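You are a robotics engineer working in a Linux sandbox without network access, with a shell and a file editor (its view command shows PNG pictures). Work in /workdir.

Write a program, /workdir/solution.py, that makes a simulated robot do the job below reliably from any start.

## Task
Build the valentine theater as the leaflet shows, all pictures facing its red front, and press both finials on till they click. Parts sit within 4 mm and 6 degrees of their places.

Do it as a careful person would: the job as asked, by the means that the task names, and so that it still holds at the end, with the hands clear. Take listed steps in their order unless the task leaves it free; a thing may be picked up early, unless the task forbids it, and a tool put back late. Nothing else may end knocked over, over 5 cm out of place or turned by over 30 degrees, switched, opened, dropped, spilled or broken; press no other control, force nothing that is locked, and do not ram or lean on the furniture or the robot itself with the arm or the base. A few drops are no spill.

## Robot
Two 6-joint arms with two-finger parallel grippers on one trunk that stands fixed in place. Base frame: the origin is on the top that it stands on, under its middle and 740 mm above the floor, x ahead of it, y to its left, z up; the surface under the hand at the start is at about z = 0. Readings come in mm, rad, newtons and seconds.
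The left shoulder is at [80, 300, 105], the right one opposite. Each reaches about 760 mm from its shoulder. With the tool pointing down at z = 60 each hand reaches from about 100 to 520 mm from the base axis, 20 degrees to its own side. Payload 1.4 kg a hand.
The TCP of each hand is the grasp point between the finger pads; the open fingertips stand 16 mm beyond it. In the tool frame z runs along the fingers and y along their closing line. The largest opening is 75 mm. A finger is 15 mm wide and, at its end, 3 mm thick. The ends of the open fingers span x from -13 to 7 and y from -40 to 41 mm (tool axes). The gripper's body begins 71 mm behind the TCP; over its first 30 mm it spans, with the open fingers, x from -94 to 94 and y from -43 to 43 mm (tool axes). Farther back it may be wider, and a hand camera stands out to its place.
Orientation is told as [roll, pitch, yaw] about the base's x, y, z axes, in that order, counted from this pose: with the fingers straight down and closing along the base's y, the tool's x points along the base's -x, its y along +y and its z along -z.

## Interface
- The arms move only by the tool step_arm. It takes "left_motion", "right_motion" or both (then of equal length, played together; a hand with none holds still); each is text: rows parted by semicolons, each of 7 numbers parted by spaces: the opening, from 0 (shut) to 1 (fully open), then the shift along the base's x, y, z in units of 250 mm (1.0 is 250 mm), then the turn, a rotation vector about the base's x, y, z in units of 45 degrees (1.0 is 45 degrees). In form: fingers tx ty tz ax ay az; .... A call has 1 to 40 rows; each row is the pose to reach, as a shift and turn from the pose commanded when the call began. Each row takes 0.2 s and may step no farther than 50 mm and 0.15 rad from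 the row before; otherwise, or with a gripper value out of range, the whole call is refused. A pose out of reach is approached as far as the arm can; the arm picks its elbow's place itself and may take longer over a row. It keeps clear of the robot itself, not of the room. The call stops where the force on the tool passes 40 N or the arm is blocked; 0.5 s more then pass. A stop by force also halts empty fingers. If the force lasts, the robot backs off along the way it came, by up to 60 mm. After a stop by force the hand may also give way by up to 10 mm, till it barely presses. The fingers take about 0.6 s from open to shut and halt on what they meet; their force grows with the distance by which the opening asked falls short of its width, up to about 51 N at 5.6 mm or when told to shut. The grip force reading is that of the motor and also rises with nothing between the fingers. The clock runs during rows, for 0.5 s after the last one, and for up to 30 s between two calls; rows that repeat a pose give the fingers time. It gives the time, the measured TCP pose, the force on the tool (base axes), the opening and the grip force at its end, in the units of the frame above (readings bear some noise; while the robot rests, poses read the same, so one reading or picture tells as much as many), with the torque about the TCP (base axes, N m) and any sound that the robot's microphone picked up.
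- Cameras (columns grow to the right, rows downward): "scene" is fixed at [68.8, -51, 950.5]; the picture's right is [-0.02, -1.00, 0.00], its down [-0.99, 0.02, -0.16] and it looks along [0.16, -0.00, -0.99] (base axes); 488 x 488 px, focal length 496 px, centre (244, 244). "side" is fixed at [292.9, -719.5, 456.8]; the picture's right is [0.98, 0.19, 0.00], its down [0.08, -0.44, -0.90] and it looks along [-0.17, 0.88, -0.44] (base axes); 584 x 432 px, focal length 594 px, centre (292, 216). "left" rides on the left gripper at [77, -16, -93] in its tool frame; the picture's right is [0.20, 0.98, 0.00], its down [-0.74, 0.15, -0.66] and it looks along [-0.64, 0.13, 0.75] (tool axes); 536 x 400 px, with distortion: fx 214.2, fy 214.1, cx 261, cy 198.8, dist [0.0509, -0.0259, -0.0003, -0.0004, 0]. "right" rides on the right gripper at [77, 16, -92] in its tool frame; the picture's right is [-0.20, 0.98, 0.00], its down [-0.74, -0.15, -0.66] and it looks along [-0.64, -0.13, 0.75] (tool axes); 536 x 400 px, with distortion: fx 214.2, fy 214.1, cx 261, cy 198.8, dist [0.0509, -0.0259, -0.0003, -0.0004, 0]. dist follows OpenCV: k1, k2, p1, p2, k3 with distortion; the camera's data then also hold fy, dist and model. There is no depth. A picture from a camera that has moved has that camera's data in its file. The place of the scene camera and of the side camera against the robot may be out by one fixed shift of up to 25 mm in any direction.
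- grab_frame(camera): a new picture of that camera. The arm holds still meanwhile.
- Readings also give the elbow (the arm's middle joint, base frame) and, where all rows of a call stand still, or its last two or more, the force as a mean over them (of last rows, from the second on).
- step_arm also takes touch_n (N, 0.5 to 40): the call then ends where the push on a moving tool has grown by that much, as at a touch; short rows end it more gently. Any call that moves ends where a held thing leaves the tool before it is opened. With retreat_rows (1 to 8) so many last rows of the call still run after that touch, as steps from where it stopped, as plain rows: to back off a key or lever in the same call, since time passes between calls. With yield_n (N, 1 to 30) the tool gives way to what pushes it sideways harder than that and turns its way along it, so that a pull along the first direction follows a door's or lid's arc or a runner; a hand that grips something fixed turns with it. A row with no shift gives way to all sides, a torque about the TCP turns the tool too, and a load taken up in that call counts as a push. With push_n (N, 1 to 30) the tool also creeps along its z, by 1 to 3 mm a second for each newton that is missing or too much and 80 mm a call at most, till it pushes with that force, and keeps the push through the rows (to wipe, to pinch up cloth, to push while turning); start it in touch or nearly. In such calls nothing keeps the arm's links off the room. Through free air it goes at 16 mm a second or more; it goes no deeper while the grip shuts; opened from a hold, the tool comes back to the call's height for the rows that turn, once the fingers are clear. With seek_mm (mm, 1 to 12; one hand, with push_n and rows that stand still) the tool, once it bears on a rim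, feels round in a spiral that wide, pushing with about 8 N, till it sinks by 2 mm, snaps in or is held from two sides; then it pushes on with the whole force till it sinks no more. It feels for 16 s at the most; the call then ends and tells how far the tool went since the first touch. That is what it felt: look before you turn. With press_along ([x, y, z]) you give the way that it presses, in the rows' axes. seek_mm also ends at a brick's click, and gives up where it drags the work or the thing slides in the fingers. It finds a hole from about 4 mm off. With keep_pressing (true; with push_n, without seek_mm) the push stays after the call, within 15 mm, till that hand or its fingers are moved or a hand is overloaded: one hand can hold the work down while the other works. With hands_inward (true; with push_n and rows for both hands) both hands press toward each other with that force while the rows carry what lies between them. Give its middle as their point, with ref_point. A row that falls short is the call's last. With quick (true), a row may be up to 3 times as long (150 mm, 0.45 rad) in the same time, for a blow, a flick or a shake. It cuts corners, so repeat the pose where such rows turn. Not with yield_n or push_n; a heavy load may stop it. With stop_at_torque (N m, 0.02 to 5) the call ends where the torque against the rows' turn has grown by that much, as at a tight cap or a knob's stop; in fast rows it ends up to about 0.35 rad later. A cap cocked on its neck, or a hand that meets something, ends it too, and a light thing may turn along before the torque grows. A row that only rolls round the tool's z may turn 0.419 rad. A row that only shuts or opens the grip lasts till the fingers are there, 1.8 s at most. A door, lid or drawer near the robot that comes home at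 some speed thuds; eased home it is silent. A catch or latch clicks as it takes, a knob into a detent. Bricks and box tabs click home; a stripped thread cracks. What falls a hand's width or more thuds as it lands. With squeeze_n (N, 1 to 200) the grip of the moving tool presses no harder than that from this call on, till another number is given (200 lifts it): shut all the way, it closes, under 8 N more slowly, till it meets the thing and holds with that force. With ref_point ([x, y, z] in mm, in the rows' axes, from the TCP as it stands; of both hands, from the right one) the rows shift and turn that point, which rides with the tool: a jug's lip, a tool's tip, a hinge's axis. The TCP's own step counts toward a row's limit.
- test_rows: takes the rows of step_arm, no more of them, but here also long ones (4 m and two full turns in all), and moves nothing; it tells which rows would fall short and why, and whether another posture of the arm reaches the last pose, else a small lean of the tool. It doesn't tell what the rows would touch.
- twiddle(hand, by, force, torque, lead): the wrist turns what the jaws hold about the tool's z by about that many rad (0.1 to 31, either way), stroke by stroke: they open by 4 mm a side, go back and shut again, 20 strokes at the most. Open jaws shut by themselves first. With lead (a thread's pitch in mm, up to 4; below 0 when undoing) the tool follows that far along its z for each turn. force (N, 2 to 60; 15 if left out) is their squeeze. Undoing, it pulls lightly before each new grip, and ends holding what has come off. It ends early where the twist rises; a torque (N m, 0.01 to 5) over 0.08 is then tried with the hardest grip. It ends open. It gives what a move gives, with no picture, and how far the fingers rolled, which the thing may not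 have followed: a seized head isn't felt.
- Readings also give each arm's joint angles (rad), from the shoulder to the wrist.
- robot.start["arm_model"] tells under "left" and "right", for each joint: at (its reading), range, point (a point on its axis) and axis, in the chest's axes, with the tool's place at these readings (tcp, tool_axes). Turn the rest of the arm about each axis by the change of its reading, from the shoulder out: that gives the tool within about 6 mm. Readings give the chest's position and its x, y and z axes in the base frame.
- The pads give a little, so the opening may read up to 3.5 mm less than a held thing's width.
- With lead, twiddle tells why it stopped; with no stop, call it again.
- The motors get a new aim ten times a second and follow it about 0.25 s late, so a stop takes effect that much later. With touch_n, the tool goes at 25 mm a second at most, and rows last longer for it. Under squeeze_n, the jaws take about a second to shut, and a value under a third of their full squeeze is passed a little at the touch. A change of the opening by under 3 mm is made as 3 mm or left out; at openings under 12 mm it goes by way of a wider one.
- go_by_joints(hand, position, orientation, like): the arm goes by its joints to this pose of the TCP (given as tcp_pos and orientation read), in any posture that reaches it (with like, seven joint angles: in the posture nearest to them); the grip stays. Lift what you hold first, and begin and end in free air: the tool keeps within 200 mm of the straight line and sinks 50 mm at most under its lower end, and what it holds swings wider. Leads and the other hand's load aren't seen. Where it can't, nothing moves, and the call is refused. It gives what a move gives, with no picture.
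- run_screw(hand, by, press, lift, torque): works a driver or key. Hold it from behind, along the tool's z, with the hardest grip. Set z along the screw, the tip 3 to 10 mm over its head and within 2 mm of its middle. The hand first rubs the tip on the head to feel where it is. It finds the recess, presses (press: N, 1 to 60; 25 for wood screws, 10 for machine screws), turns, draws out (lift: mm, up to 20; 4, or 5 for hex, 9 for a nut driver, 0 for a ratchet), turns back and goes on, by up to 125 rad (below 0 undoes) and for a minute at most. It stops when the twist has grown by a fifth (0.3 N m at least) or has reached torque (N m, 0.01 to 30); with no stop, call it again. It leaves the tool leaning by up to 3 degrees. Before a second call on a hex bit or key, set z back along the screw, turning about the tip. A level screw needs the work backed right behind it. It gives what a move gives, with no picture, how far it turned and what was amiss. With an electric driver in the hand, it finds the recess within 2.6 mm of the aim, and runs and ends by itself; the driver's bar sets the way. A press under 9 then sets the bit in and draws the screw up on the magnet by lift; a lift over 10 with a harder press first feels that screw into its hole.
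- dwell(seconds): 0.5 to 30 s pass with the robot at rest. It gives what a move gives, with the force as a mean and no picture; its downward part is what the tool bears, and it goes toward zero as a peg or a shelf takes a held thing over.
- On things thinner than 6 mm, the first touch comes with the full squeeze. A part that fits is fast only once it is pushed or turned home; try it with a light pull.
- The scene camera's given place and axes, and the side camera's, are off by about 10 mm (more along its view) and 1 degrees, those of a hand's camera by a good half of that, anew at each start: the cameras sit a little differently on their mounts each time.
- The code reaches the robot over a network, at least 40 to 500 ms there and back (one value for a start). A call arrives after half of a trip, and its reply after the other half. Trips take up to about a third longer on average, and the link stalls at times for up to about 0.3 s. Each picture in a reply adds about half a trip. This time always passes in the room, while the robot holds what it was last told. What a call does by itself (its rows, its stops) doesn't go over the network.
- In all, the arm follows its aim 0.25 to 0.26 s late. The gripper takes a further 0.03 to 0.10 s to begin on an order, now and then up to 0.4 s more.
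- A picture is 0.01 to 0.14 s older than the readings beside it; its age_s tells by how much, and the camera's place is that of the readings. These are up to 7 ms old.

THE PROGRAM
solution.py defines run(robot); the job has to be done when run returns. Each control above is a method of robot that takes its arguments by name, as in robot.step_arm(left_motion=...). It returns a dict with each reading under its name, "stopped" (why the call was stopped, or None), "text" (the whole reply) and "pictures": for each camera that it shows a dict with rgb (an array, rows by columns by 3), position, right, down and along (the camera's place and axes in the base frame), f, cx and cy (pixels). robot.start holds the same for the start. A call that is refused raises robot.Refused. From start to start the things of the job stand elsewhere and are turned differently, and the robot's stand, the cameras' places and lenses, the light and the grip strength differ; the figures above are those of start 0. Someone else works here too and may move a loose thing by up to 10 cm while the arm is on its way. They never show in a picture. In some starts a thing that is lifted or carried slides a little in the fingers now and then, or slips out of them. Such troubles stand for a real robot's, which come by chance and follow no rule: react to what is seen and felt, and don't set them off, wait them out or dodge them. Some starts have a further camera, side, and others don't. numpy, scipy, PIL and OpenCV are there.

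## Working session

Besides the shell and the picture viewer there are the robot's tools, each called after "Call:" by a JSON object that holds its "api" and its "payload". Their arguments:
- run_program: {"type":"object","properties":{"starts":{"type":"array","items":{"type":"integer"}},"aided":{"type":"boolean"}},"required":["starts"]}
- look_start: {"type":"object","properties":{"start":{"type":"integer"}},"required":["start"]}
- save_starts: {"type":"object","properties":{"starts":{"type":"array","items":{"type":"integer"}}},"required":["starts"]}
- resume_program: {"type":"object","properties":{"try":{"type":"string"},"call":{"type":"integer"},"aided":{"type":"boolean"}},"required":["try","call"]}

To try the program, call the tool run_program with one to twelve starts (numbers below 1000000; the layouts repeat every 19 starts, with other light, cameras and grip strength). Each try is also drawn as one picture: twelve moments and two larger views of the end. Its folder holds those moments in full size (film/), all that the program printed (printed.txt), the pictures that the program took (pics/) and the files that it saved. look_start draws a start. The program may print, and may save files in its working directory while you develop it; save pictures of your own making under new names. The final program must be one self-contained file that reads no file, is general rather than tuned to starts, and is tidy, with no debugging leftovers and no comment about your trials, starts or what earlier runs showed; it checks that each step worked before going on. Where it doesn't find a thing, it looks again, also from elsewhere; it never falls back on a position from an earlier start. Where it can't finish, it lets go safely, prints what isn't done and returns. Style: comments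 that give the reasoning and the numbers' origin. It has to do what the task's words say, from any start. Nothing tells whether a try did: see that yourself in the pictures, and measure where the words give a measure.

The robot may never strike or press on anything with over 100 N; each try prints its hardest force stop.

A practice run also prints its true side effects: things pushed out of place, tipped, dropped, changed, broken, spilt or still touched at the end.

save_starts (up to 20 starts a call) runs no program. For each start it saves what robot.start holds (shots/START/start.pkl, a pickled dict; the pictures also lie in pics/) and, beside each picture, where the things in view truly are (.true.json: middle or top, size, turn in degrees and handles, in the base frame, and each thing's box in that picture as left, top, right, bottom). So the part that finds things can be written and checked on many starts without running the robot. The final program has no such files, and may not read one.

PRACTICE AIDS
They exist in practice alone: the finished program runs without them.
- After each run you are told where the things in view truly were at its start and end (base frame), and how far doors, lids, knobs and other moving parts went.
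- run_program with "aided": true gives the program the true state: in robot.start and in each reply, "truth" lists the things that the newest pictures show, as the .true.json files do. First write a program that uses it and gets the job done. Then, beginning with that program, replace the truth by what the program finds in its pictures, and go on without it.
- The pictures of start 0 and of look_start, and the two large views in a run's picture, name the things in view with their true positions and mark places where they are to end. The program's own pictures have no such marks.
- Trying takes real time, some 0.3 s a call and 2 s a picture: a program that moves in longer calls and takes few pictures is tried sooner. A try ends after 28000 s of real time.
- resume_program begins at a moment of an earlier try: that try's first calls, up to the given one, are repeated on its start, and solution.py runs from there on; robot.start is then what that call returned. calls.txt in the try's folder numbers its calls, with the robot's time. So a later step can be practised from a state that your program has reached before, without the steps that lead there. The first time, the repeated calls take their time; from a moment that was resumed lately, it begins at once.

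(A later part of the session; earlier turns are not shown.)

Call:
{"api": "run_program", "payload": {"starts": [21,38,39,40,41,43,44,45,47,48,50,54], "aided": true}}

```text
start 21: the program ran to its end; ended at 1278 s after 733 calls; force stops 0; side effects: none; picture: runs/016_start21/film.png
truly, at the start (base frame, mm): grooved side wall middle [571.0, 193.0, 76.0], turned -135.0 degrees; grooved side wall middle [627.0, 250.0, 76.0], turned -135.0 degrees; red scenery card middle [310.0, -34.0, 60.0], turned -135.0 degrees; pink scenery card middle [256.0, 20.0, 60.0], turned -135.0 degrees; green scenery card middle [364.0, -88.0, 60.0], turned -135.0 degrees; yellow scenery card middle [283.0, -7.0, 60.0], turned -135.0 degrees; blue scenery card middle [339.0, -63.0, 60.0], turned -135.0 degrees; theater roof middle [464.0, 431.0, 16.0], turned 119.0 degrees; gold heart crest middle [158.0, 23.0, 35.0], turned -135.0 degrees; cat actor figure middle [210.0, 76.0, 43.0], turned -135.0 degrees; gold finial middle [272.0, 103.0, 23.0], turned -135.0 degrees; gold finial middle [235.0, 139.0, 23.0], turned -135.0 degrees; theater stage middle [412.0, 139.0, 16.0], turned -135.0 degrees; theater board middle [414.0, 138.0, 10.0], turned -135.0 degrees; tea towel middle [721.0, 448.0, 22.0], its own corners [[828.0, 362.0, 1.0], [777.0, 481.0, 1.0], [572.0, 478.0, 1.0], [745.0, 500.0, 30.0]], 20% lying open; theater leaflet middle [601.0, -49.0, 133.0], turned -135.0 degrees
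truly, at the end (base frame, mm): grooved side wall middle [376.0, 85.0, 82.0], turned 45.0 degrees; grooved side wall middle [466.0, 176.0, 82.0], turned -135.0 degrees; red scenery card middle [391.0, 162.0, 80.0], turned -135.0 degrees; pink scenery card middle [406.0, 147.0, 80.0], turned -135.0 degrees; green scenery card middle [421.0, 131.0, 80.0], turned -135.0 degrees; yellow scenery card middle [437.0, 116.0, 80.0], turned -135.0 degrees; blue scenery card middle [453.0, 100.0, 80.0], turned -135.0 degrees; theater roof middle [421.0, 130.0, 146.0], turned 45.0 degrees; gold heart crest middle [421.0, 130.0, 169.0], turned -135.0 degrees; cat actor figure middle [342.0, 165.0, 49.0], turned -135.0 degrees; gold finial middle [468.0, 178.0, 157.0], turned -145.0 degrees; gold finial middle [374.0, 83.0, 157.0], turned -140.0 degrees; theater leaflet middle [601.0, -49.0, 133.0], turned -135.0 degrees; theater stage middle [413.0, 139.0, 16.0], turned -135.0 degrees
[733] DONE set()

start 38: the program ran to its end; ended at 1309 s after 766 calls; force stops 0; side effects: none; picture: runs/016_start38/film.png
truly, at the start (base frame, mm): grooved side wall middle [367.0, 140.0, 76.0], turned -90.0 degrees; grooved side wall middle [367.0, 220.0, 76.0], turned -90.0 degrees; red scenery card middle [343.0, -205.0, 60.0], turned -90.0 degrees; pink scenery card middle [267.0, -205.0, 60.0], turned -90.0 degrees; green scenery card middle [419.0, -205.0, 60.0], turned -90.0 degrees; yellow scenery card middle [305.0, -205.0, 60.0], turned -90.0 degrees; blue scenery card middle [384.0, -205.0, 60.0], turned -90.0 degrees; theater roof middle [207.0, 190.0, 17.0], turned -90.0 degrees; gold heart crest middle [195.0, -272.0, 35.0], turned -90.0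 degrees; cat actor figure middle [195.0, -198.0, 43.0], turned -90.0 degrees; gold finial middle [236.0, -154.0, 16.0], turned 153.0 degrees; gold finial middle [153.0, -138.0, 16.0], turned 109.0 degrees; tea towel middle [293.0, 427.0, 22.0], its own corners [[429.0, 441.0, 1.0], [309.0, 489.0, 1.0], [166.0, 343.0, 1.0], [273.0, 480.0, 30.0]], 20% lying open; theater stage middle [293.0, -10.0, 16.0], turned -90.0 degrees; theater board middle [295.0, -10.0, 10.0], turned -90.0 degrees; theater leaflet middle [560.0, -10.0, 133.0], turned -90.0 degrees
truly, at the end (base frame, mm): grooved side wall middle [305.0, -73.0, 82.0], turned 90.0 degrees; grooved side wall middle [306.0, 54.0, 82.0], turned -90.0 degrees; red scenery card middle [262.0, -10.0, 80.0], turned -90.0 degrees; pink scenery card middle [283.0, -10.0, 80.0], turned -90.0 degrees; green scenery card middle [306.0, -10.0, 80.0], turned -90.0 degrees; yellow scenery card middle [328.0, -10.0, 80.0], turned -90.0 degrees; blue scenery card middle [350.0, -10.0, 80.0], turned -90.0 degrees; theater roof middle [305.0, -10.0, 146.0], turned -90.0 degrees; gold heart crest middle [305.0, -10.0, 169.0], turned -89.0 degrees; cat actor figure middle [227.0, -41.0, 49.0], turned -90.0 degrees; gold finial middle [306.0, 56.0, 157.0], turned -142.0 degrees; gold finial middle [305.0, -76.0, 157.0], turned 160.0 degrees; tea towel middle [293.0, 427.0, 22.0], its own corners [[429.0, 441.0, 1.0], [309.0, 489.0, 1.0], [166.0, 343.0, 1.0], [273.0, 480.0, 30.0]], 20% lying open
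[766] DONE set()

start 39: the program ran to its end; ended at 1582 s after 877 calls; force stops 0; side effects: none; picture: runs/016_start39/film.png
truly, at the start (base frame, mm): grooved side wall middle [417.0, 190.0, 76.0], turned -90.0 degrees; grooved side wall middle [417.0, 270.0, 76.0], turned -90.0 degrees; red scenery card middle [393.0, -155.0, 60.0], turned -90.0 degrees; pink scenery card middle [317.0, -155.0, 60.0], turned -90.0 degrees; green scenery card middle [470.0, -155.0, 60.0], turned -90.0 degrees; yellow scenery card middle [355.0, -155.0, 60.0], turned -90.0 degrees; blue scenery card middle [434.0, -155.0, 60.0], turned -90.0 degrees; theater roof middle [235.0, 289.0, 17.0], turned -24.0 degrees; gold heart crest middle [245.0, -222.0, 35.0], turned -90.0 degrees; cat actor figure middle [245.0, -148.0, 43.0], turned -90.0 degrees; gold finial middle [288.0, -99.0, 16.0], turned -139.0 degrees; gold finial middle [218.0, -85.0, 23.0], turned -90.0 degrees; tea towel middle [343.0, 477.0, 22.0], its own corners [[479.0, 491.0, 1.0], [359.0, 539.0, 1.0], [216.0, 393.0, 1.0], [323.0, 530.0, 30.0]], 20% lying open; theater stage middle [343.0, 40.0, 16.0], turned -90.0 degrees; theater board middle [345.0, 40.0, 10.0], turned -90.0 degrees; theater leaflet middle [611.0, 31.0, 133.0], turned -90.0 degrees
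truly, at the end (base frame, mm): grooved side wall middle [356.0, -24.0, 82.0], turned 90.0 degrees; grooved side wall middle [355.0, 103.0, 82.0], turned -90.0 degrees; red scenery card middle [312.0, 39.0, 80.0], turned -90.0 degrees; pink scenery card middle [334.0, 39.0, 80.0], turned -90.0 degrees; green scenery card middle [355.0, 39.0, 80.0], turned -90.0 degrees; yellow scenery card middle [377.0, 39.0, 80.0], turned -90.0 degrees; blue scenery card middle [399.0, 39.0, 80.0], turned -90.0 degrees; theater roof middle [355.0, 40.0, 146.0], turned -90.0 degrees; gold heart crest middle [355.0, 39.0, 169.0], turned -89.0 degrees; cat actor figure middle [275.0, 9.0, 49.0], turned -90.0 degrees; gold finial middle [355.0, 106.0, 157.0], turned 177.0 degrees; gold finial middle [356.0, -26.0, 157.0], turned -165.0 degrees; tea towel middle [343.0, 477.0, 22.0], its own corners [[479.0, 491.0, 1.0], [359.0, 539.0, 1.0], [216.0, 393.0, 1.0], [323.0, 530.0, 30.0]], 20% lying open
[342] TROUBLE the green stops 98 mm above its place
[344] TROUBLE as the green is held, its place is out of reach
[346] TROUBLE as the green is held, its place is out of reach
[877] DONE set()

start 40: the program ran to its end; ended at 1015 s after 693 calls; force stops 0; side effects: none; picture: runs/016_start40/film.png
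truly, at the start (base frame, mm): grooved side wall middle [571.0, 193.0, 76.0], turned -135.0 degrees; grooved side wall middle [627.0, 250.0, 76.0], turned -135.0 degrees; red scenery card middle [310.0, -34.0, 60.0], turned -135.0 degrees; pink scenery card middle [256.0, 20.0, 60.0], turned -135.0 degrees; green scenery card middle [364.0, -88.0, 60.0], turned -135.0 degrees; yellow scenery card middle [283.0, -7.0, 60.0], turned -135.0 degrees; blue scenery card middle [339.0, -63.0, 60.0], turned -135.0 degrees; theater roof middle [464.0, 431.0, 16.0], turned 119.0 degrees; gold heart crest middle [158.0, 23.0, 35.0], turned -135.0 degrees; cat actor figure middle [210.0, 76.0, 43.0], turned -135.0 degrees; gold finial middle [272.0, 103.0, 23.0], turned -135.0 degrees; gold finial middle [235.0, 139.0, 23.0], turned -135.0 degrees; theater stage middle [412.0, 139.0, 16.0], turned -135.0 degrees; theater board middle [414.0, 138.0, 10.0], turned -135.0 degrees; tea towel middle [721.0, 448.0, 22.0], its own corners [[828.0, 362.0, 1.0], [777.0, 481.0, 1.0], [572.0, 478.0, 1.0], [745.0, 500.0, 30.0]], 20% lying open; theater leaflet middle [601.0, -49.0, 133.0], turned -135.0 degrees
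truly, at the end (base frame, mm): grooved side wall middle [376.0, 85.0, 82.0], turned 45.0 degrees; grooved side wall middle [466.0, 176.0, 82.0], turned -135.0 degrees; red scenery card middle [390.0, 162.0, 80.0], turned -135.0 degrees; pink scenery card middle [406.0, 147.0, 80.0], turned -135.0 degrees; green scenery card middle [422.0, 131.0, 80.0], turned -135.0 degrees; yellow scenery card middle [437.0, 116.0, 80.0], turned -135.0 degrees; blue scenery card middle [453.0, 100.0, 80.0], turned -135.0 degrees; theater roof middle [420.0, 131.0, 146.0], turned 45.0 degrees; gold heart crest middle [420.0, 131.0, 169.0], turned -135.0 degrees; cat actor figure middle [343.0, 165.0, 49.0], turned -135.0 degrees; gold finial middle [468.0, 178.0, 157.0], turned -134.0 degrees; gold finial middle [374.0, 83.0, 157.0], turned -136.0 degrees; theater leaflet middle [601.0, -49.0, 133.0], turned -135.0 degrees; theater stage middle [413.0, 139.0, 16.0], turned -135.0 degrees
[693] DONE set()

start 41: the program ran to its end; ended at 1350 s after 675 calls; force stops 0; side effects: none; picture: runs/016_start41/film.png
truly, at the start (base frame, mm): grooved side wall middle [367.0, 190.0, 76.0], turned -90.0 degrees; grooved side wall middle [367.0, 270.0, 76.0], turned -90.0 degrees; red scenery card middle [343.0, -155.0, 60.0], turned -90.0 degrees; pink scenery card middle [267.0, -155.0, 60.0], turned -90.0 degrees; green scenery card middle [419.0, -155.0, 60.0], turned -90.0 degrees; yellow scenery card middle [305.0, -155.0, 60.0], turned -90.0 degrees; blue scenery card middle [384.0, -155.0, 60.0], turned -90.0 degrees; theater roof middle [207.0, 240.0, 17.0], turned -90.0 degrees; gold heart crest middle [195.0, -222.0, 35.0], turned -90.0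 degrees; cat actor figure middle [195.0, -148.0, 43.0], turned -90.0 degrees; gold finial middle [220.0, -85.0, 23.0], turned -90.0 degrees; gold finial middle [168.0, -85.0, 23.0], turned -90.0 degrees; tea towel middle [293.0, 477.0, 22.0], its own corners [[429.0, 491.0, 1.0], [309.0, 539.0, 1.0], [166.0, 393.0, 1.0], [273.0, 530.0, 30.0]], 20% lying open; theater stage middle [293.0, 40.0, 16.0], turned -90.0 degrees; theater board middle [295.0, 40.0, 10.0], turned -90.0 degrees; theater leaflet middle [565.0, 29.0, 133.0], turned -91.0 degrees
truly, at the end (base frame, mm): grooved side wall middle [305.0, -24.0, 82.0], turned 90.0 degrees; grooved side wall middle [305.0, 104.0, 82.0], turned -90.0 degrees; red scenery card middle [261.0, 40.0, 80.0], turned -90.0 degrees; pink scenery card middle [284.0, 40.0, 80.0], turned -90.0 degrees; green scenery card middle [306.0, 40.0, 80.0], turned -90.0 degrees; yellow scenery card middle [328.0, 40.0, 80.0], turned -90.0 degrees; blue scenery card middle [349.0, 40.0, 80.0], turned -90.0 degrees; theater roof middle [306.0, 40.0, 146.0], turned -90.0 degrees; gold heart crest middle [306.0, 40.0, 169.0], turned -89.0 degrees; cat actor figure middle [225.0, 9.0, 49.0], turned -90.0 degrees; gold finial middle [305.0, 106.0, 157.0], turned -98.0 degrees; gold finial middle [305.0, -26.0, 157.0], turned -177.0 degrees; tea towel middle [293.0, 477.0, 22.0], its own corners [[429.0, 491.0, 1.0], [309.0, 539.0, 1.0], [166.0, 393.0, 1.0], [273.0, 530.0, 30.0]], 20% lying open
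[675] DONE set()

start 43: the program ran to its end; ended at 1159 s after 657 calls; force stops 0; side effects: none; picture: runs/016_start43/film.png
truly, at the start (base frame, mm): grooved side wall middle [417.0, 290.0, 76.0], turned -90.0 degrees; grooved side wall middle [417.0, 370.0, 76.0], turned -90.0 degrees; red scenery card middle [393.0, -55.0, 60.0], turned -90.0 degrees; pink scenery card middle [317.0, -55.0, 60.0], turned -90.0 degrees; green scenery card middle [469.0, -55.0, 60.0], turned -90.0 degrees; yellow scenery card middle [355.0, -55.0, 60.0], turned -90.0 degrees; blue scenery card middle [434.0, -55.0, 60.0], turned -90.0 degrees; theater roof middle [257.0, 340.0, 17.0], turned -90.0 degrees; gold heart crest middle [245.0, -122.0, 35.0], turned -90.0 degrees; cat actor figure middle [245.0, -48.0, 43.0], turned -90.0 degrees; gold finial middle [270.0, 15.0, 23.0], turned -90.0 degrees; gold finial middle [218.0, 15.0, 23.0], turned -90.0 degrees; theater stage middle [343.0, 140.0, 16.0], turned -90.0 degrees; theater board middle [345.0, 140.0, 10.0], turned -90.0 degrees; theater leaflet middle [615.0, 128.0, 133.0], turned -90.0 degrees; tea towel middle [343.0, 577.0, 22.0], its own corners [[479.0, 591.0, 1.0], [359.0, 639.0, 1.0], [216.0, 493.0, 1.0], [323.0, 630.0, 30.0]], 20% lying open
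truly, at the end (base frame, mm): grooved side wall middle [355.0, 76.0, 82.0], turned 90.0 degrees; grooved side wall middle [356.0, 204.0, 82.0], turned -90.0 degrees; red scenery card middle [311.0, 140.0, 80.0], turned -90.0 degrees; pink scenery card middle [333.0, 140.0, 80.0], turned -90.0 degrees; green scenery card middle [355.0, 140.0, 80.0], turned -90.0 degrees; yellow scenery card middle [377.0, 140.0, 80.0], turned -90.0 degrees; blue scenery card middle [399.0, 140.0, 80.0], turned -90.0 degrees; theater roof middle [355.0, 140.0, 146.0], turned -90.0 degrees; gold heart crest middle [355.0, 140.0, 169.0], turned -90.0 degrees; cat actor figure middle [275.0, 109.0, 49.0], turned -90.0 degrees; gold finial middle [356.0, 207.0, 157.0], turned -86.0 degrees; gold finial middle [355.0, 74.0, 157.0], turned -159.0 degrees; tea towel middle [343.0, 577.0, 22.0], its own corners [[479.0, 591.0, 1.0], [359.0, 639.0, 1.0], [216.0, 493.0, 1.0], [323.0, 630.0, 30.0]], 20% lying open; theater stage middle [343.0, 140.0, 16.0], turned -90.0 degrees
[657] DONE set()

start 44: the program ran to its end; ended at 1323 s after 821 calls; force stops 0; side effects: none; picture: runs/016_start44/film.png
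truly, at the start (base frame, mm): grooved side wall middle [367.0, 90.0, 76.0], turned -90.0 degrees; grooved side wall middle [367.0, 170.0, 76.0], turned -90.0 degrees; red scenery card middle [343.0, -255.0, 60.0], turned -90.0 degrees; pink scenery card middle [267.0, -255.0, 60.0], turned -90.0 degrees; green scenery card middle [419.0, -255.0, 60.0], turned -90.0 degrees; yellow scenery card middle [305.0, -255.0, 60.0], turned -90.0 degrees; blue scenery card middle [384.0, -255.0, 60.0], turned -90.0 degrees; theater roof middle [207.0, 140.0, 17.0], turned -90.0 degrees; gold heart crest middle [195.0, -322.0, 35.0], turned -90.0 degrees; cat actor figure middle [195.0, -248.0, 43.0], turned -90.0 degrees; gold finial middle [208.0, -170.0, 16.0], turned -124.0 degrees; gold finial middle [168.0, -185.0, 23.0], turned -90.0 degrees; tea towel middle [293.0, 377.0, 22.0], its own corners [[429.0, 391.0, 1.0], [309.0, 439.0, 1.0], [166.0, 293.0, 1.0], [273.0, 430.0, 30.0]], 20% lying open; theater stage middle [293.0, -60.0, 16.0], turned -90.0 degrees; theater board middle [295.0, -60.0, 10.0], turned -90.0 degrees; theater leaflet middle [564.0, -56.0, 133.0], turned -91.0 degrees
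truly, at the end (base frame, mm): grooved side wall middle [305.0, -124.0, 82.0], turned 90.0 degrees; grooved side wall middle [305.0, 4.0, 82.0], turned -90.0 degrees; red scenery card middle [261.0, -61.0, 80.0], turned -90.0 degrees; pink scenery card middle [283.0, -61.0, 80.0], turned -90.0 degrees; green scenery card middle [305.0, -61.0, 80.0], turned -90.0 degrees; yellow scenery card middle [327.0, -61.0, 80.0], turned -90.0 degrees; blue scenery card middle [349.0, -61.0, 80.0], turned -90.0 degrees; theater roof middle [304.0, -60.0, 146.0], turned -90.0 degrees; gold heart crest middle [304.0, -61.0, 169.0], turned -90.0 degrees; cat actor figure middle [225.0, -91.0, 49.0], turned -90.0 degrees; gold finial middle [305.0, 6.0, 157.0], turned 111.0 degrees; gold finial middle [305.0, -127.0, 157.0], turned -54.0 degrees; tea towel middle [293.0, 377.0, 22.0], its own corners [[429.0, 391.0, 1.0], [309.0, 439.0, 1.0], [166.0, 293.0, 1.0], [273.0, 430.0, 30.0]], 20% lying open
[221] TROUBLE the blue stops -3 mm above its place
[821] DONE set()

start 45: the program ran to its end; ended at 1289 s after 671 calls; force stops 0; side effects: none; picture: runs/016_start45/film.png
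truly, at the start (base frame, mm): grooved side wall middle [417.0, 190.0, 76.0], turned -90.0 degrees; grooved side wall middle [417.0, 270.0, 76.0], turned -90.0 degrees; red scenery card middle [393.0, -155.0, 60.0], turned -90.0 degrees; pink scenery card middle [317.0, -155.0, 60.0], turned -90.0 degrees; green scenery card middle [470.0, -155.0, 60.0], turned -90.0 degrees; yellow scenery card middle [355.0, -155.0, 60.0], turned -90.0 degrees; blue scenery card middle [434.0, -155.0, 60.0], turned -90.0 degrees; theater roof middle [230.0, 277.0, 17.0], turned -18.0 degrees; gold heart crest middle [245.0, -222.0, 35.0], turned -90.0 degrees; cat actor figure middle [245.0, -148.0, 43.0], turned -90.0 degrees; gold finial middle [278.0, -101.0, 16.0], turned -122.0 degrees; gold finial middle [218.0, -85.0, 23.0], turned -90.0 degrees; tea towel middle [343.0, 477.0, 22.0], its own corners [[479.0, 491.0, 1.0], [359.0, 539.0, 1.0], [216.0, 393.0, 1.0], [323.0, 530.0, 30.0]], 20% lying open; theater stage middle [343.0, 40.0, 16.0], turned -90.0 degrees; theater board middle [345.0, 40.0, 10.0], turned -90.0 degrees; theater leaflet middle [610.0, 40.0, 133.0], turned -90.0 degrees
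truly, at the end (base frame, mm): grooved side wall middle [355.0, -23.0, 82.0], turned 90.0 degrees; grooved side wall middle [355.0, 104.0, 82.0], turned -90.0 degrees; red scenery card middle [311.0, 40.0, 80.0], turned -90.0 degrees; pink scenery card middle [333.0, 40.0, 80.0], turned -90.0 degrees; green scenery card middle [355.0, 40.0, 80.0], turned -90.0 degrees; yellow scenery card middle [377.0, 40.0, 80.0], turned -90.0 degrees; blue scenery card middle [399.0, 40.0, 80.0], turned -90.0 degrees; theater roof middle [355.0, 40.0, 146.0], turned -90.0 degrees; gold heart crest middle [355.0, 40.0, 169.0], turned -90.0 degrees; cat actor figure middle [275.0, 9.0, 49.0], turned -90.0 degrees; gold finial middle [355.0, 106.0, 157.0], turned 174.0 degrees; gold finial middle [355.0, -26.0, 157.0], turned -56.0 degrees; tea towel middle [343.0, 477.0, 22.0], its own corners [[479.0, 491.0, 1.0], [359.0, 539.0, 1.0], [216.0, 393.0, 1.0], [323.0, 530.0, 30.0]], 20% lying open
[671] DONE set()

start 47: the program ran to its end; ended at 1174 s after 712 calls; force stops 0; side effects: none; picture: runs/016_start47/film.png
truly, at the start (base frame, mm): grooved side wall middle [417.0, 190.0, 76.0], turned -90.0 degrees; grooved side wall middle [417.0, 270.0, 76.0], turned -90.0 degrees; red scenery card middle [393.0, -155.0, 60.0], turned -90.0 degrees; pink scenery card middle [317.0, -155.0, 60.0], turned -90.0 degrees; green scenery card middle [469.0, -155.0, 60.0], turned -90.0 degrees; yellow scenery card middle [355.0, -155.0, 60.0], turned -90.0 degrees; blue scenery card middle [434.0, -155.0, 60.0], turned -90.0 degrees; theater roof middle [257.0, 240.0, 17.0], turned -90.0 degrees; gold heart crest middle [245.0, -222.0, 35.0], turned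 -90.0 degrees; cat actor figure middle [245.0, -148.0, 43.0], turned -90.0 degrees; gold finial middle [260.0, -105.0, 16.0], turned -62.0 degrees; gold finial middle [218.0, -85.0, 23.0], turned -90.0 degrees; tea towel middle [343.0, 477.0, 22.0], its own corners [[479.0, 491.0, 1.0], [359.0, 539.0, 1.0], [216.0, 393.0, 1.0], [323.0, 530.0, 30.0]], 20% lying open; theater stage middle [343.0, 40.0, 16.0], turned -90.0 degrees; theater board middle [345.0, 40.0, 10.0], turned -90.0 degrees; theater leaflet middle [614.0, 41.0, 133.0], turned -91.0 degrees
truly, at the end (base frame, mm): grooved side wall middle [355.0, -24.0, 82.0], turned 90.0 degrees; grooved side wall middle [356.0, 104.0, 82.0], turned -90.0 degrees; red scenery card middle [312.0, 39.0, 80.0], turned -90.0 degrees; pink scenery card middle [333.0, 39.0, 80.0], turned -90.0 degrees; green scenery card middle [356.0, 39.0, 80.0], turned -90.0 degrees; yellow scenery card middle [377.0, 39.0, 80.0], turned -90.0 degrees; blue scenery card middle [399.0, 39.0, 80.0], turned -90.0 degrees; theater roof middle [355.0, 40.0, 146.0], turned -90.0 degrees; gold heart crest middle [355.0, 40.0, 169.0], turned -90.0 degrees; cat actor figure middle [275.0, 9.0, 49.0], turned -90.0 degrees; gold finial middle [356.0, 107.0, 157.0], turned 163.0 degrees; gold finial middle [355.0, -26.0, 157.0], turned -153.0 degrees; tea towel middle [343.0, 477.0, 22.0], its own corners [[479.0, 491.0, 1.0], [359.0, 539.0, 1.0], [216.0, 393.0, 1.0], [323.0, 530.0, 30.0]], 20% lying open
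[712] DONE set()

start 48: the program ran to its end; ended at 1963 s after 977 calls; force stops 0; side effects: none; picture: runs/016_start48/film.png
truly, at the start (base frame, mm): grooved side wall middle [417.0, 190.0, 76.0], turned -90.0 degrees; grooved side wall middle [417.0, 270.0, 76.0], turned -90.0 degrees; red scenery card middle [393.0, -155.0, 60.0], turned -90.0 degrees; pink scenery card middle [317.0, -155.0, 60.0], turned -90.0 degrees; green scenery card middle [469.0, -155.0, 60.0], turned -90.0 degrees; yellow scenery card middle [355.0, -155.0, 60.0], turned -90.0 degrees; blue scenery card middle [434.0, -155.0, 60.0], turned -90.0 degrees; theater roof middle [257.0, 240.0, 17.0], turned -90.0 degrees; gold heart crest middle [245.0, -222.0, 35.0], turned -90.0 degrees; cat actor figure middle [245.0, -148.0, 43.0], turned -90.0 degrees; gold finial middle [259.0, -106.0, 16.0], turned -107.0 degrees; gold finial middle [218.0, -85.0, 23.0], turned -90.0 degrees; tea towel middle [343.0, 477.0, 22.0], its own corners [[479.0, 491.0, 1.0], [359.0, 539.0, 1.0], [216.0, 393.0, 1.0], [323.0, 530.0, 30.0]], 20% lying open; theater stage middle [343.0, 40.0, 16.0], turned -90.0 degrees; theater board middle [345.0, 40.0, 10.0], turned -90.0 degrees; theater leaflet middle [612.0, 39.0, 133.0], turned -90.0 degrees
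truly, at the end (base frame, mm): grooved side wall middle [355.0, -85.0, 29.0], turned -90.0 degrees; grooved side wall middle [354.0, 106.0, 82.0], turned -89.0 degrees; red scenery card middle [313.0, 36.0, 88.0], turned -86.0 degrees; pink scenery card middle [334.0, 36.0, 88.0], turned -88.0 degrees; green scenery card middle [356.0, 36.0, 88.0], turned -88.0 degrees; yellow scenery card middle [379.0, 36.0, 88.0], turned -87.0 degrees; blue scenery card middle [401.0, 36.0, 88.0], turned -87.0 degrees; theater roof middle [365.0, 46.0, 153.0], turned -81.0 degrees; gold heart crest middle [245.0, -221.0, 35.0], turned -90.0 degrees; cat actor figure middle [245.0, -147.0, 43.0], turned -90.0 degrees; gold finial middle [259.0, -105.0, 16.0], turned -107.0 degrees; gold finial middle [218.0, -84.0, 23.0], turned -90.0 degrees; tea towel middle [343.0, 477.0, 22.0], its own corners [[479.0, 491.0, 1.0], [359.0, 539.0, 1.0], [216.0, 393.0, 1.0], [323.0, 530.0, 30.0]], 20% lying open
[467] TROUBLE the curtain stops 33 mm above its place
[528] TROUBLE the curtain stands 11 mm too high
[597] TROUBLE the curtain stands 11 mm too high
[748] TROUBLE the roof stands 9 mm too high
[753] TROUBLE the roof is not where it was seen
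[776] TROUBLE the roof is nowhere in sight
[798] TROUBLE the roof is nowhere in sight
[819] TROUBLE the roof is nowhere in sight
[841] TROUBLE the roof is nowhere in sight
[863] TROUBLE the roof is nowhere in sight
[884] TROUBLE the roof is nowhere in sight
[907] TROUBLE the roof is nowhere in sight
[929] TROUBLE the roof is nowhere in sight
[953] TROUBLE the roof is nowhere in sight
[974] TROUBLE the roof is nowhere in sight
[974] END gave up roof

start 50: the program ran to its end; ended at 1178 s after 673 calls; force stops 0; side effects: none; picture: runs/016_start50/film.png
truly, at the start (base frame, mm): grooved side wall middle [417.0, 190.0, 76.0], turned -90.0 degrees; grooved side wall middle [417.0, 270.0, 76.0], turned -90.0 degrees; red scenery card middle [393.0, -155.0, 60.0], turned -90.0 degrees; pink scenery card middle [317.0, -155.0, 60.0], turned -90.0 degrees; green scenery card middle [469.0, -155.0, 60.0], turned -90.0 degrees; yellow scenery card middle [355.0, -155.0, 60.0], turned -90.0 degrees; blue scenery card middle [434.0, -155.0, 60.0], turned -90.0 degrees; theater roof middle [257.0, 240.0, 17.0], turned -90.0 degrees; gold heart crest middle [245.0, -222.0, 35.0], turned -90.0 degrees; cat actor figure middle [245.0, -148.0, 43.0], turned -90.0 degrees; gold finial middle [270.0, -85.0, 23.0], turned -90.0 degrees; gold finial middle [218.0, -85.0, 23.0], turned -90.0 degrees; tea towel middle [343.0, 477.0, 22.0], its own corners [[479.0, 491.0, 1.0], [359.0, 539.0, 1.0], [216.0, 393.0, 1.0], [323.0, 530.0, 30.0]], 20% lying open; theater stage middle [343.0, 40.0, 16.0], turned -90.0 degrees; theater board middle [345.0, 40.0, 10.0], turned -90.0 degrees; theater leaflet middle [610.0, 40.0, 133.0], turned -90.0 degrees
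truly, at the end (base frame, mm): grooved side wall middle [355.0, -24.0, 82.0], turned 90.0 degrees; grooved side wall middle [355.0, 104.0, 82.0], turned -90.0 degrees; red scenery card middle [311.0, 40.0, 80.0], turned -90.0 degrees; pink scenery card middle [333.0, 40.0, 80.0], turned -90.0 degrees; green scenery card middle [355.0, 40.0, 80.0], turned -90.0 degrees; yellow scenery card middle [377.0, 40.0, 80.0], turned -90.0 degrees; blue scenery card middle [399.0, 40.0, 80.0], turned -90.0 degrees; theater roof middle [355.0, 40.0, 146.0], turned -90.0 degrees; gold heart crest middle [355.0, 40.0, 169.0], turned -90.0 degrees; cat actor figure middle [275.0, 9.0, 49.0], turned -91.0 degrees; gold finial middle [355.0, 106.0, 157.0], turned -86.0 degrees; gold finial middle [355.0, -26.0, 157.0], turned -161.0 degrees; tea towel middle [343.0, 477.0, 22.0], its own corners [[479.0, 491.0, 1.0], [359.0, 539.0, 1.0], [216.0, 393.0, 1.0], [323.0, 530.0, 30.0]], 20% lying open
[673] DONE set()

start 54: the program ran to its end; ended at 1262 s after 778 calls; force stops 0; side effects: none; picture: runs/016_start54/film.png
truly, at the start (base frame, mm): grooved side wall middle [367.0, 140.0, 76.0], turned -90.0 degrees; grooved side wall middle [367.0, 220.0, 76.0], turned -90.0 degrees; red scenery card middle [343.0, -205.0, 60.0], turned -90.0 degrees; pink scenery card middle [267.0, -205.0, 60.0], turned -90.0 degrees; green scenery card middle [419.0, -205.0, 60.0], turned -90.0 degrees; yellow scenery card middle [305.0, -205.0, 60.0], turned -90.0 degrees; blue scenery card middle [384.0, -205.0, 60.0], turned -90.0 degrees; theater roof middle [207.0, 190.0, 17.0], turned -90.0 degrees; gold heart crest middle [195.0, -272.0, 35.0], turned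 -90.0 degrees; cat actor figure middle [195.0, -198.0, 43.0], turned -90.0 degrees; gold finial middle [220.0, -135.0, 23.0], turned -90.0 degrees; gold finial middle [168.0, -135.0, 23.0], turned -90.0 degrees; tea towel middle [293.0, 427.0, 22.0], its own corners [[429.0, 441.0, 1.0], [309.0, 489.0, 1.0], [166.0, 343.0, 1.0], [273.0, 480.0, 30.0]], 20% lying open; theater stage middle [293.0, -10.0, 16.0], turned -90.0 degrees; theater board middle [295.0, -10.0, 10.0], turned -90.0 degrees; theater leaflet middle [560.0, -10.0, 133.0], turned -90.0 degrees
truly, at the end (base frame, mm): grooved side wall middle [305.0, -74.0, 82.0], turned 90.0 degrees; grooved side wall middle [306.0, 54.0, 82.0], turned -90.0 degrees; red scenery card middle [261.0, -10.0, 80.0], turned -90.0 degrees; pink scenery card middle [283.0, -10.0, 80.0], turned -90.0 degrees; green scenery card middle [305.0, -10.0, 80.0], turned -90.0 degrees; yellow scenery card middle [327.0, -10.0, 80.0], turned -90.0 degrees; blue scenery card middle [349.0, -10.0, 80.0], turned -90.0 degrees; theater roof middle [305.0, -10.0, 146.0], turned -90.0 degrees; gold heart crest middle [305.0, -10.0, 169.0], turned -89.0 degrees; cat actor figure middle [225.0, -41.0, 49.0], turned -91.0 degrees; gold finial middle [306.0, 56.0, 157.0], turned -157.0 degrees; gold finial middle [305.0, -77.0, 157.0], turned -67.0 degrees; tea towel middle [293.0, 427.0, 22.0], its own corners [[429.0, 441.0, 1.0], [309.0, 489.0, 1.0], [166.0, 343.0, 1.0], [273.0, 480.0, 30.0]], 20% lying open
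[778] DONE set()
```

```bash
cd /workdir && grep -v "approach\|cpu" runs/016_start48/said.txt | awk -F'[][]' '$2>=395 && $2<=612' | cut -c1-260; python3 dev/slides.py 016_start48
```

```text
[404] feel True [(11.3, 1.3, 0.6), (9.4, 2.4, 0.4), (5.4, 1.4, -0.6), (4.5, 2.0, -0.5), (2.2, 1.2, 1.9), (0.8, 1.3, 0.0), (-0.7, 1.3, 0.2), (-1.2, 2.3, 2.6), (-1.8, 3.2, 4.4)] max 5.6 [ 0.03  1.14 -1.82  0.4  -0.1   0.09]
[409] left pink [ 0.37 55.  ] [-0.01  0.26  0.    0.04  0.05 -0.19]
[412] WIDE stage 20 [  0.49 159.  ] [  0.71 159.  ] [-0.03 -2.99 -0.    0.   -0.   -0.39]
[412] mark curtain
[412] PLAN curtain right hd90 t43 at(0, 0, 98) 0 False None 3.11
[414] WIDE curtain 18 [ 0.08 86.  ] [ 0.33 85.  ] [-1.97 -0.3  -0.    0.   -0.02  0.2 ]
[420] width 2.2 56.7 [-0.1, 0.6, 0.3] [ 0.75  0.01 -0.16 -0.09  0.07  0.2 ]
[422] lifted 26 [  0.57 102.  ] [ 0.56  0.1  -0.54 -0.1   0.44  0.  ] 2.2
[422] bring 1.74 0
[424] mark curtain over
[432] check [  0.62 189.  ] moved [-1.2  -0.07  0.54  0.01 -0.44 -0.  ] since taken [-0.64  0.03  0.  ]
[432] hover [ 0. -0. -0.] off [ 0.18 -0.27 -0.13  0.33  0.36 -0.1 ]
[441] feel False [(108.4, 0.1, 1.2), (106.5, -0.6, 1.1), (105.1, -0.8, 0.5), (103.7, -1.0, 0.5), (102.7, -0.8, -0.5), (101.9, -0.4, 0.5)] max 1.2 [  1.02  -0.24 101.91  -0.06  -0.11  -0.21]
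[448] feel True [(96.8, -1.1, 0.6), (89.1, 0.2, -1.3), (79.6, -0.3, -0.4), (71.0, 0.1, 0.0), (65.0, 3.1, 3.5), (57.1, 4.2, 5.3), (50.1, 6.2, 7.9)] max 7.9 [ 1.98  1.93 50.08  0.63 -0.69 -0.22]
[451] WIDE stage 23 [ 0.46 37.  ] [ 0.25 39.  ] [ 0.09 -4.    0.    0.    0.    0.12]
[451] check [  0.45 148.  ] moved [ 0.51  0.24 -0.59 -0.11  0.16  0.01] since taken [-0.12  0.28 -0.58]
[451] lowered [ 2.8   4.51 51.6   0.24 -0.37 -0.44]
[453] feel True [(50.8, 3.2, 4.3), (45.8, 7.2, 8.8)] max 8.8 [ 2.8   5.41 45.78  1.46 -0.84 -0.08]
[456] check [  0.45 132.  ] moved [ 0.3   0.07 -0.37 -0.01  0.09  0.01] since taken [ 0.18  0.34 -0.95]
[456] lowered [ 3.33  5.26 47.2   0.87 -0.35 -0.13]
[458] feel True [(46.9, 3.7, 3.1), (42.4, 8.2, 10.2)] max 10.2 [ 3.08  6.07 42.38  1.63 -1.02 -0.08]
[461] check [  0.47 123.  ] moved [ 0.14 -0.02 -0.33  0.02  0.07  0.01] since taken [ 0.32  0.32 -1.28]
[461] lowered [ 3.64  5.54 44.1   0.97 -0.62 -0.16]
[464] feel True [(43.8, 3.7, 4.0), (39.6, 8.5, 10.9), (33.4, 11.4, 16.3)] max 16.3 [ 3.61  7.34 33.44  2.41 -1.2  -0.07]
[467] check [  0.42 104.  ] moved [-0.11 -0.18 -0.17  0.08  0.06 -0.06] since taken [ 0.21  0.14 -1.45]
[467] lowered [ 4.01  6.97 35.59  1.57 -0.68 -0.43]
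[467] TROUBLE the curtain stops 33 mm above its place
[469] lifted 82 [  0.51 101.  ] [-0.13 -0.03  0.17  0.01 -0.17 -0.01] 2.2
[469] bring 1.69 0
[471] mark curtain over
[479] WIDE stage 20 [ 0.24 43.  ] [ 0.05 57.  ] [ 0.44  6.68 -0.   -0.   -0.    0.52]
[479] check [  0.44 228.  ] moved [ 0.24  0.03  0.22 -0.02  0.11  0.06] since taken [ 0.31  0.15 -1.06]
[479] hover [ 0.  0. -0.] off [-0.5  -6.78 -0.95 -0.24 -0.04 -0.59]
[488] feel False [(108.8, 0.5, 0.3), (107.1, 0.0, -1.1), (106.8, 0.9, 0.6), (105.1, 0.4, 0.3), (104.3, 0.8, 0.8), (102.8, 0.5, 0.6)] max 0.8 [  0.51  -0.67 102.76  -0.44  -0.14  -0.09]
[503] feel True [(45.2, 0.4, 1.0), (36.0, 0.2, -0.4), (27.0, 0.2, 0.7), (22.1, 0.1, 0.4), (19.2, 0.2, 1.2), (16.6, 0.6, 0.5), (15.1, 2.1, 2.2), (14.0, 4.0, 5.3), (12.7, 5.7, 9.5)] max 9.5 [-1.23  0.55 12.67  0.19 -0.2   0.14]
[506] check [ 0.53 61.  ] moved [ 0.24 -0.   -0.1   0.01  0.12  0.01] since taken [ 0.55  0.14 -1.16]
[506] lowered [-0.56  0.97 14.   -0.05 -0.12 -0.36]
[509] feel True [(14.0, 2.0, 1.7), (13.2, 4.2, 5.5), (12.1, 6.1, 10.5)] max 10.5 [-0.57  1.02 12.13  0.28  0.16 -0.22]
[512] check [ 0.52 64.  ] moved [ 0.25  0.01 -0.21 -0.02  0.16 -0.04] since taken [ 0.79  0.15 -1.37]
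[512] lowered [-0.72  1.1  13.45  0.02  0.19 -0.29]
[515] feel True [(13.6, 2.2, 0.8), (13.0, 4.5, 6.5), (11.6, 6.1, 10.3)] max 10.3 [-0.6   1.42 11.59  0.36  0.09 -0.25]
[518] check [ 0.53 62.  ] moved [ 0.19 -0.02 -0.16  0.01  0.12 -0.01] since taken [ 0.98  0.13 -1.53]
[518] lowered [-0.58  1.52 12.76  0.1   0.15 -0.26]
[523] feel True [(13.1, 2.3, -0.2), (12.3, 4.5, 5.6), (11.2, 6.4, 11.2), (10.9, 6.9, 8.2), (9.9, 7.4, 12.9)] max 12.9 [-1.36  2.13  9.92  0.55  0.14 -0.26]
[528] WIDE curtain 58 [  0.08 114.  ] [  0.61 123.  ] [ 0.33  0.99 10.88  0.05  0.12 -0.63]
[528] left curtain [  0.61 123.  ] [ 0.06  0.96 10.83  0.06  0.09 -0.57]
[528] TROUBLE the curtain stands 11 mm too high
[531] mark curtain
[531] PLAN curtain right hd90 t43 at(0, 0, 98) 0 False None 3.11
[538] width 2.2 56.8 [1.2, 0.6, 1.3] [-0.59 -0.01  0.41 -0.09 -0.23  0.05]
[540] lifted 110 [  0.49 101.  ] [ 1.07  0.17 -0.45 -0.23  0.53 -0.01] 2.2
[540] bring 1.75 0
[542] mark curtain over
[550] check [  0.63 196.  ] moved [-0.52 -0.14 -0.4   0.1  -0.45 -0.07] since taken [ 0.55  0.03 -0.84]
[550] hover [-0.  0. -0.] off [-0.23 -0.62  0.07  0.27 -0.11  0.24]
[559] feel False [(108.3, -0.0, -1.4), (106.5, -0.6, -0.2), (105.5, -0.4, -0.7), (104.6, -0.1, 0.5), (103.3, -0.2, 0.2), (101.8, -0.5, 1.2)] max 1.2 [ -0.13   0.38 101.8   -0.01  -0.08  -0.1 ]
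[573] feel True [(52.7, -0.1, 0.3), (43.8, 0.0, 0.2), (35.2, 0.4, 0.1), (26.1, 0.3, 1.0), (22.1, 0.1, -0.6), (20.3, 1.3, -0.2), (16.8, 0.8, 0.7), (14.0, 1.0, 3.0), (12.3, 2.3, 6.6)] max 6.6 [ 0.13  1.12 12.34  0.24 -0.16 -0.01]
[576] check [ 0.42 86.  ] moved [-0.2  -0.05  0.09  0.03 -0.1  -0.01] since taken [ 0.35 -0.02 -0.75]
[576] lowered [ 0.32  1.8  13.64  0.19 -0.27  0.45]
[579] feel True [(13.6, 2.0, 4.2), (12.4, 3.8, 5.9), (10.9, 5.3, 9.1)] max 9.1 [-0.2   2.31 10.91  0.5  -0.33  0.48]
[582] check [ 0.5 85. ] moved [-0.14 -0.01 -0.01  0.01  0.04  0.02] since taken [ 0.21 -0.03 -0.76]
[582] lowered [ 0.26  2.55 11.92  0.41 -0.31  0.4 ]
[585] feel True [(11.9, 2.0, 2.7), (11.3, 4.4, 5.7), (10.0, 6.0, 10.2)] max 10.2 [-0.16  3.26 10.01  0.83 -0.41  0.34]
[588] check [ 0.51 84.  ] moved [-0.3  -0.04  0.    0.    0.06  0.02] since taken [-0.1  -0.07 -0.75]
[588] lowered [ 0.24  3.14 11.53  0.85 -0.33  0.26]
[592] feel True [(11.6, 2.1, 1.0), (10.6, 4.1, 7.4), (10.0, 6.0, 6.9), (8.9, 6.4, 12.7)] max 12.7 [-0.4   3.46  8.94  1.08 -0.4   0.33]
[597] WIDE curtain 44 [  0.15 111.  ] [  0.56 126.  ] [ 0.79  1.3  10.94  0.7  -0.36 -0.08]
[597] left curtain [  0.56 126.  ] [ 0.68  1.39 10.92  0.63 -0.36  0.17]
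[597] TROUBLE the curtain stands 11 mm too high
[600] mark curtain
[600] PLAN curtain right hd90 t43 at(0, 0, 98) 0 False None 3.13
[609] width 2.2 57.2 [-1.4, -0.4, -0.5] [-0.44 -0.1  -0.27  0.01  0.03 -0.05]
[611] lifted 110 [  0.5 102. ] [ 1.19  0.17 -0.88 -0.21  0.77  0.03] 2.2
[611] bring 1.69 0
== 016_start48
272 green err [ 0.23 -3.04 -0.76] slid since last 0.0
282 green err [-0.25 -3.13  0.08] slid since last -1.0
309 green err [ 0.58 -2.31 -0.4 ] slid since last -0.1
315 green err [ 0.57 -2.9  -0.95] slid since last 0.4
479 curtain err [ 1.44 -1.78 -1.32] slid since last 0.4
724 roof err [-0.33  0.66 -0.98] slid since last 2.1
734 roof err [ 0.11  2.4  -2.43] slid since last 1.8
```

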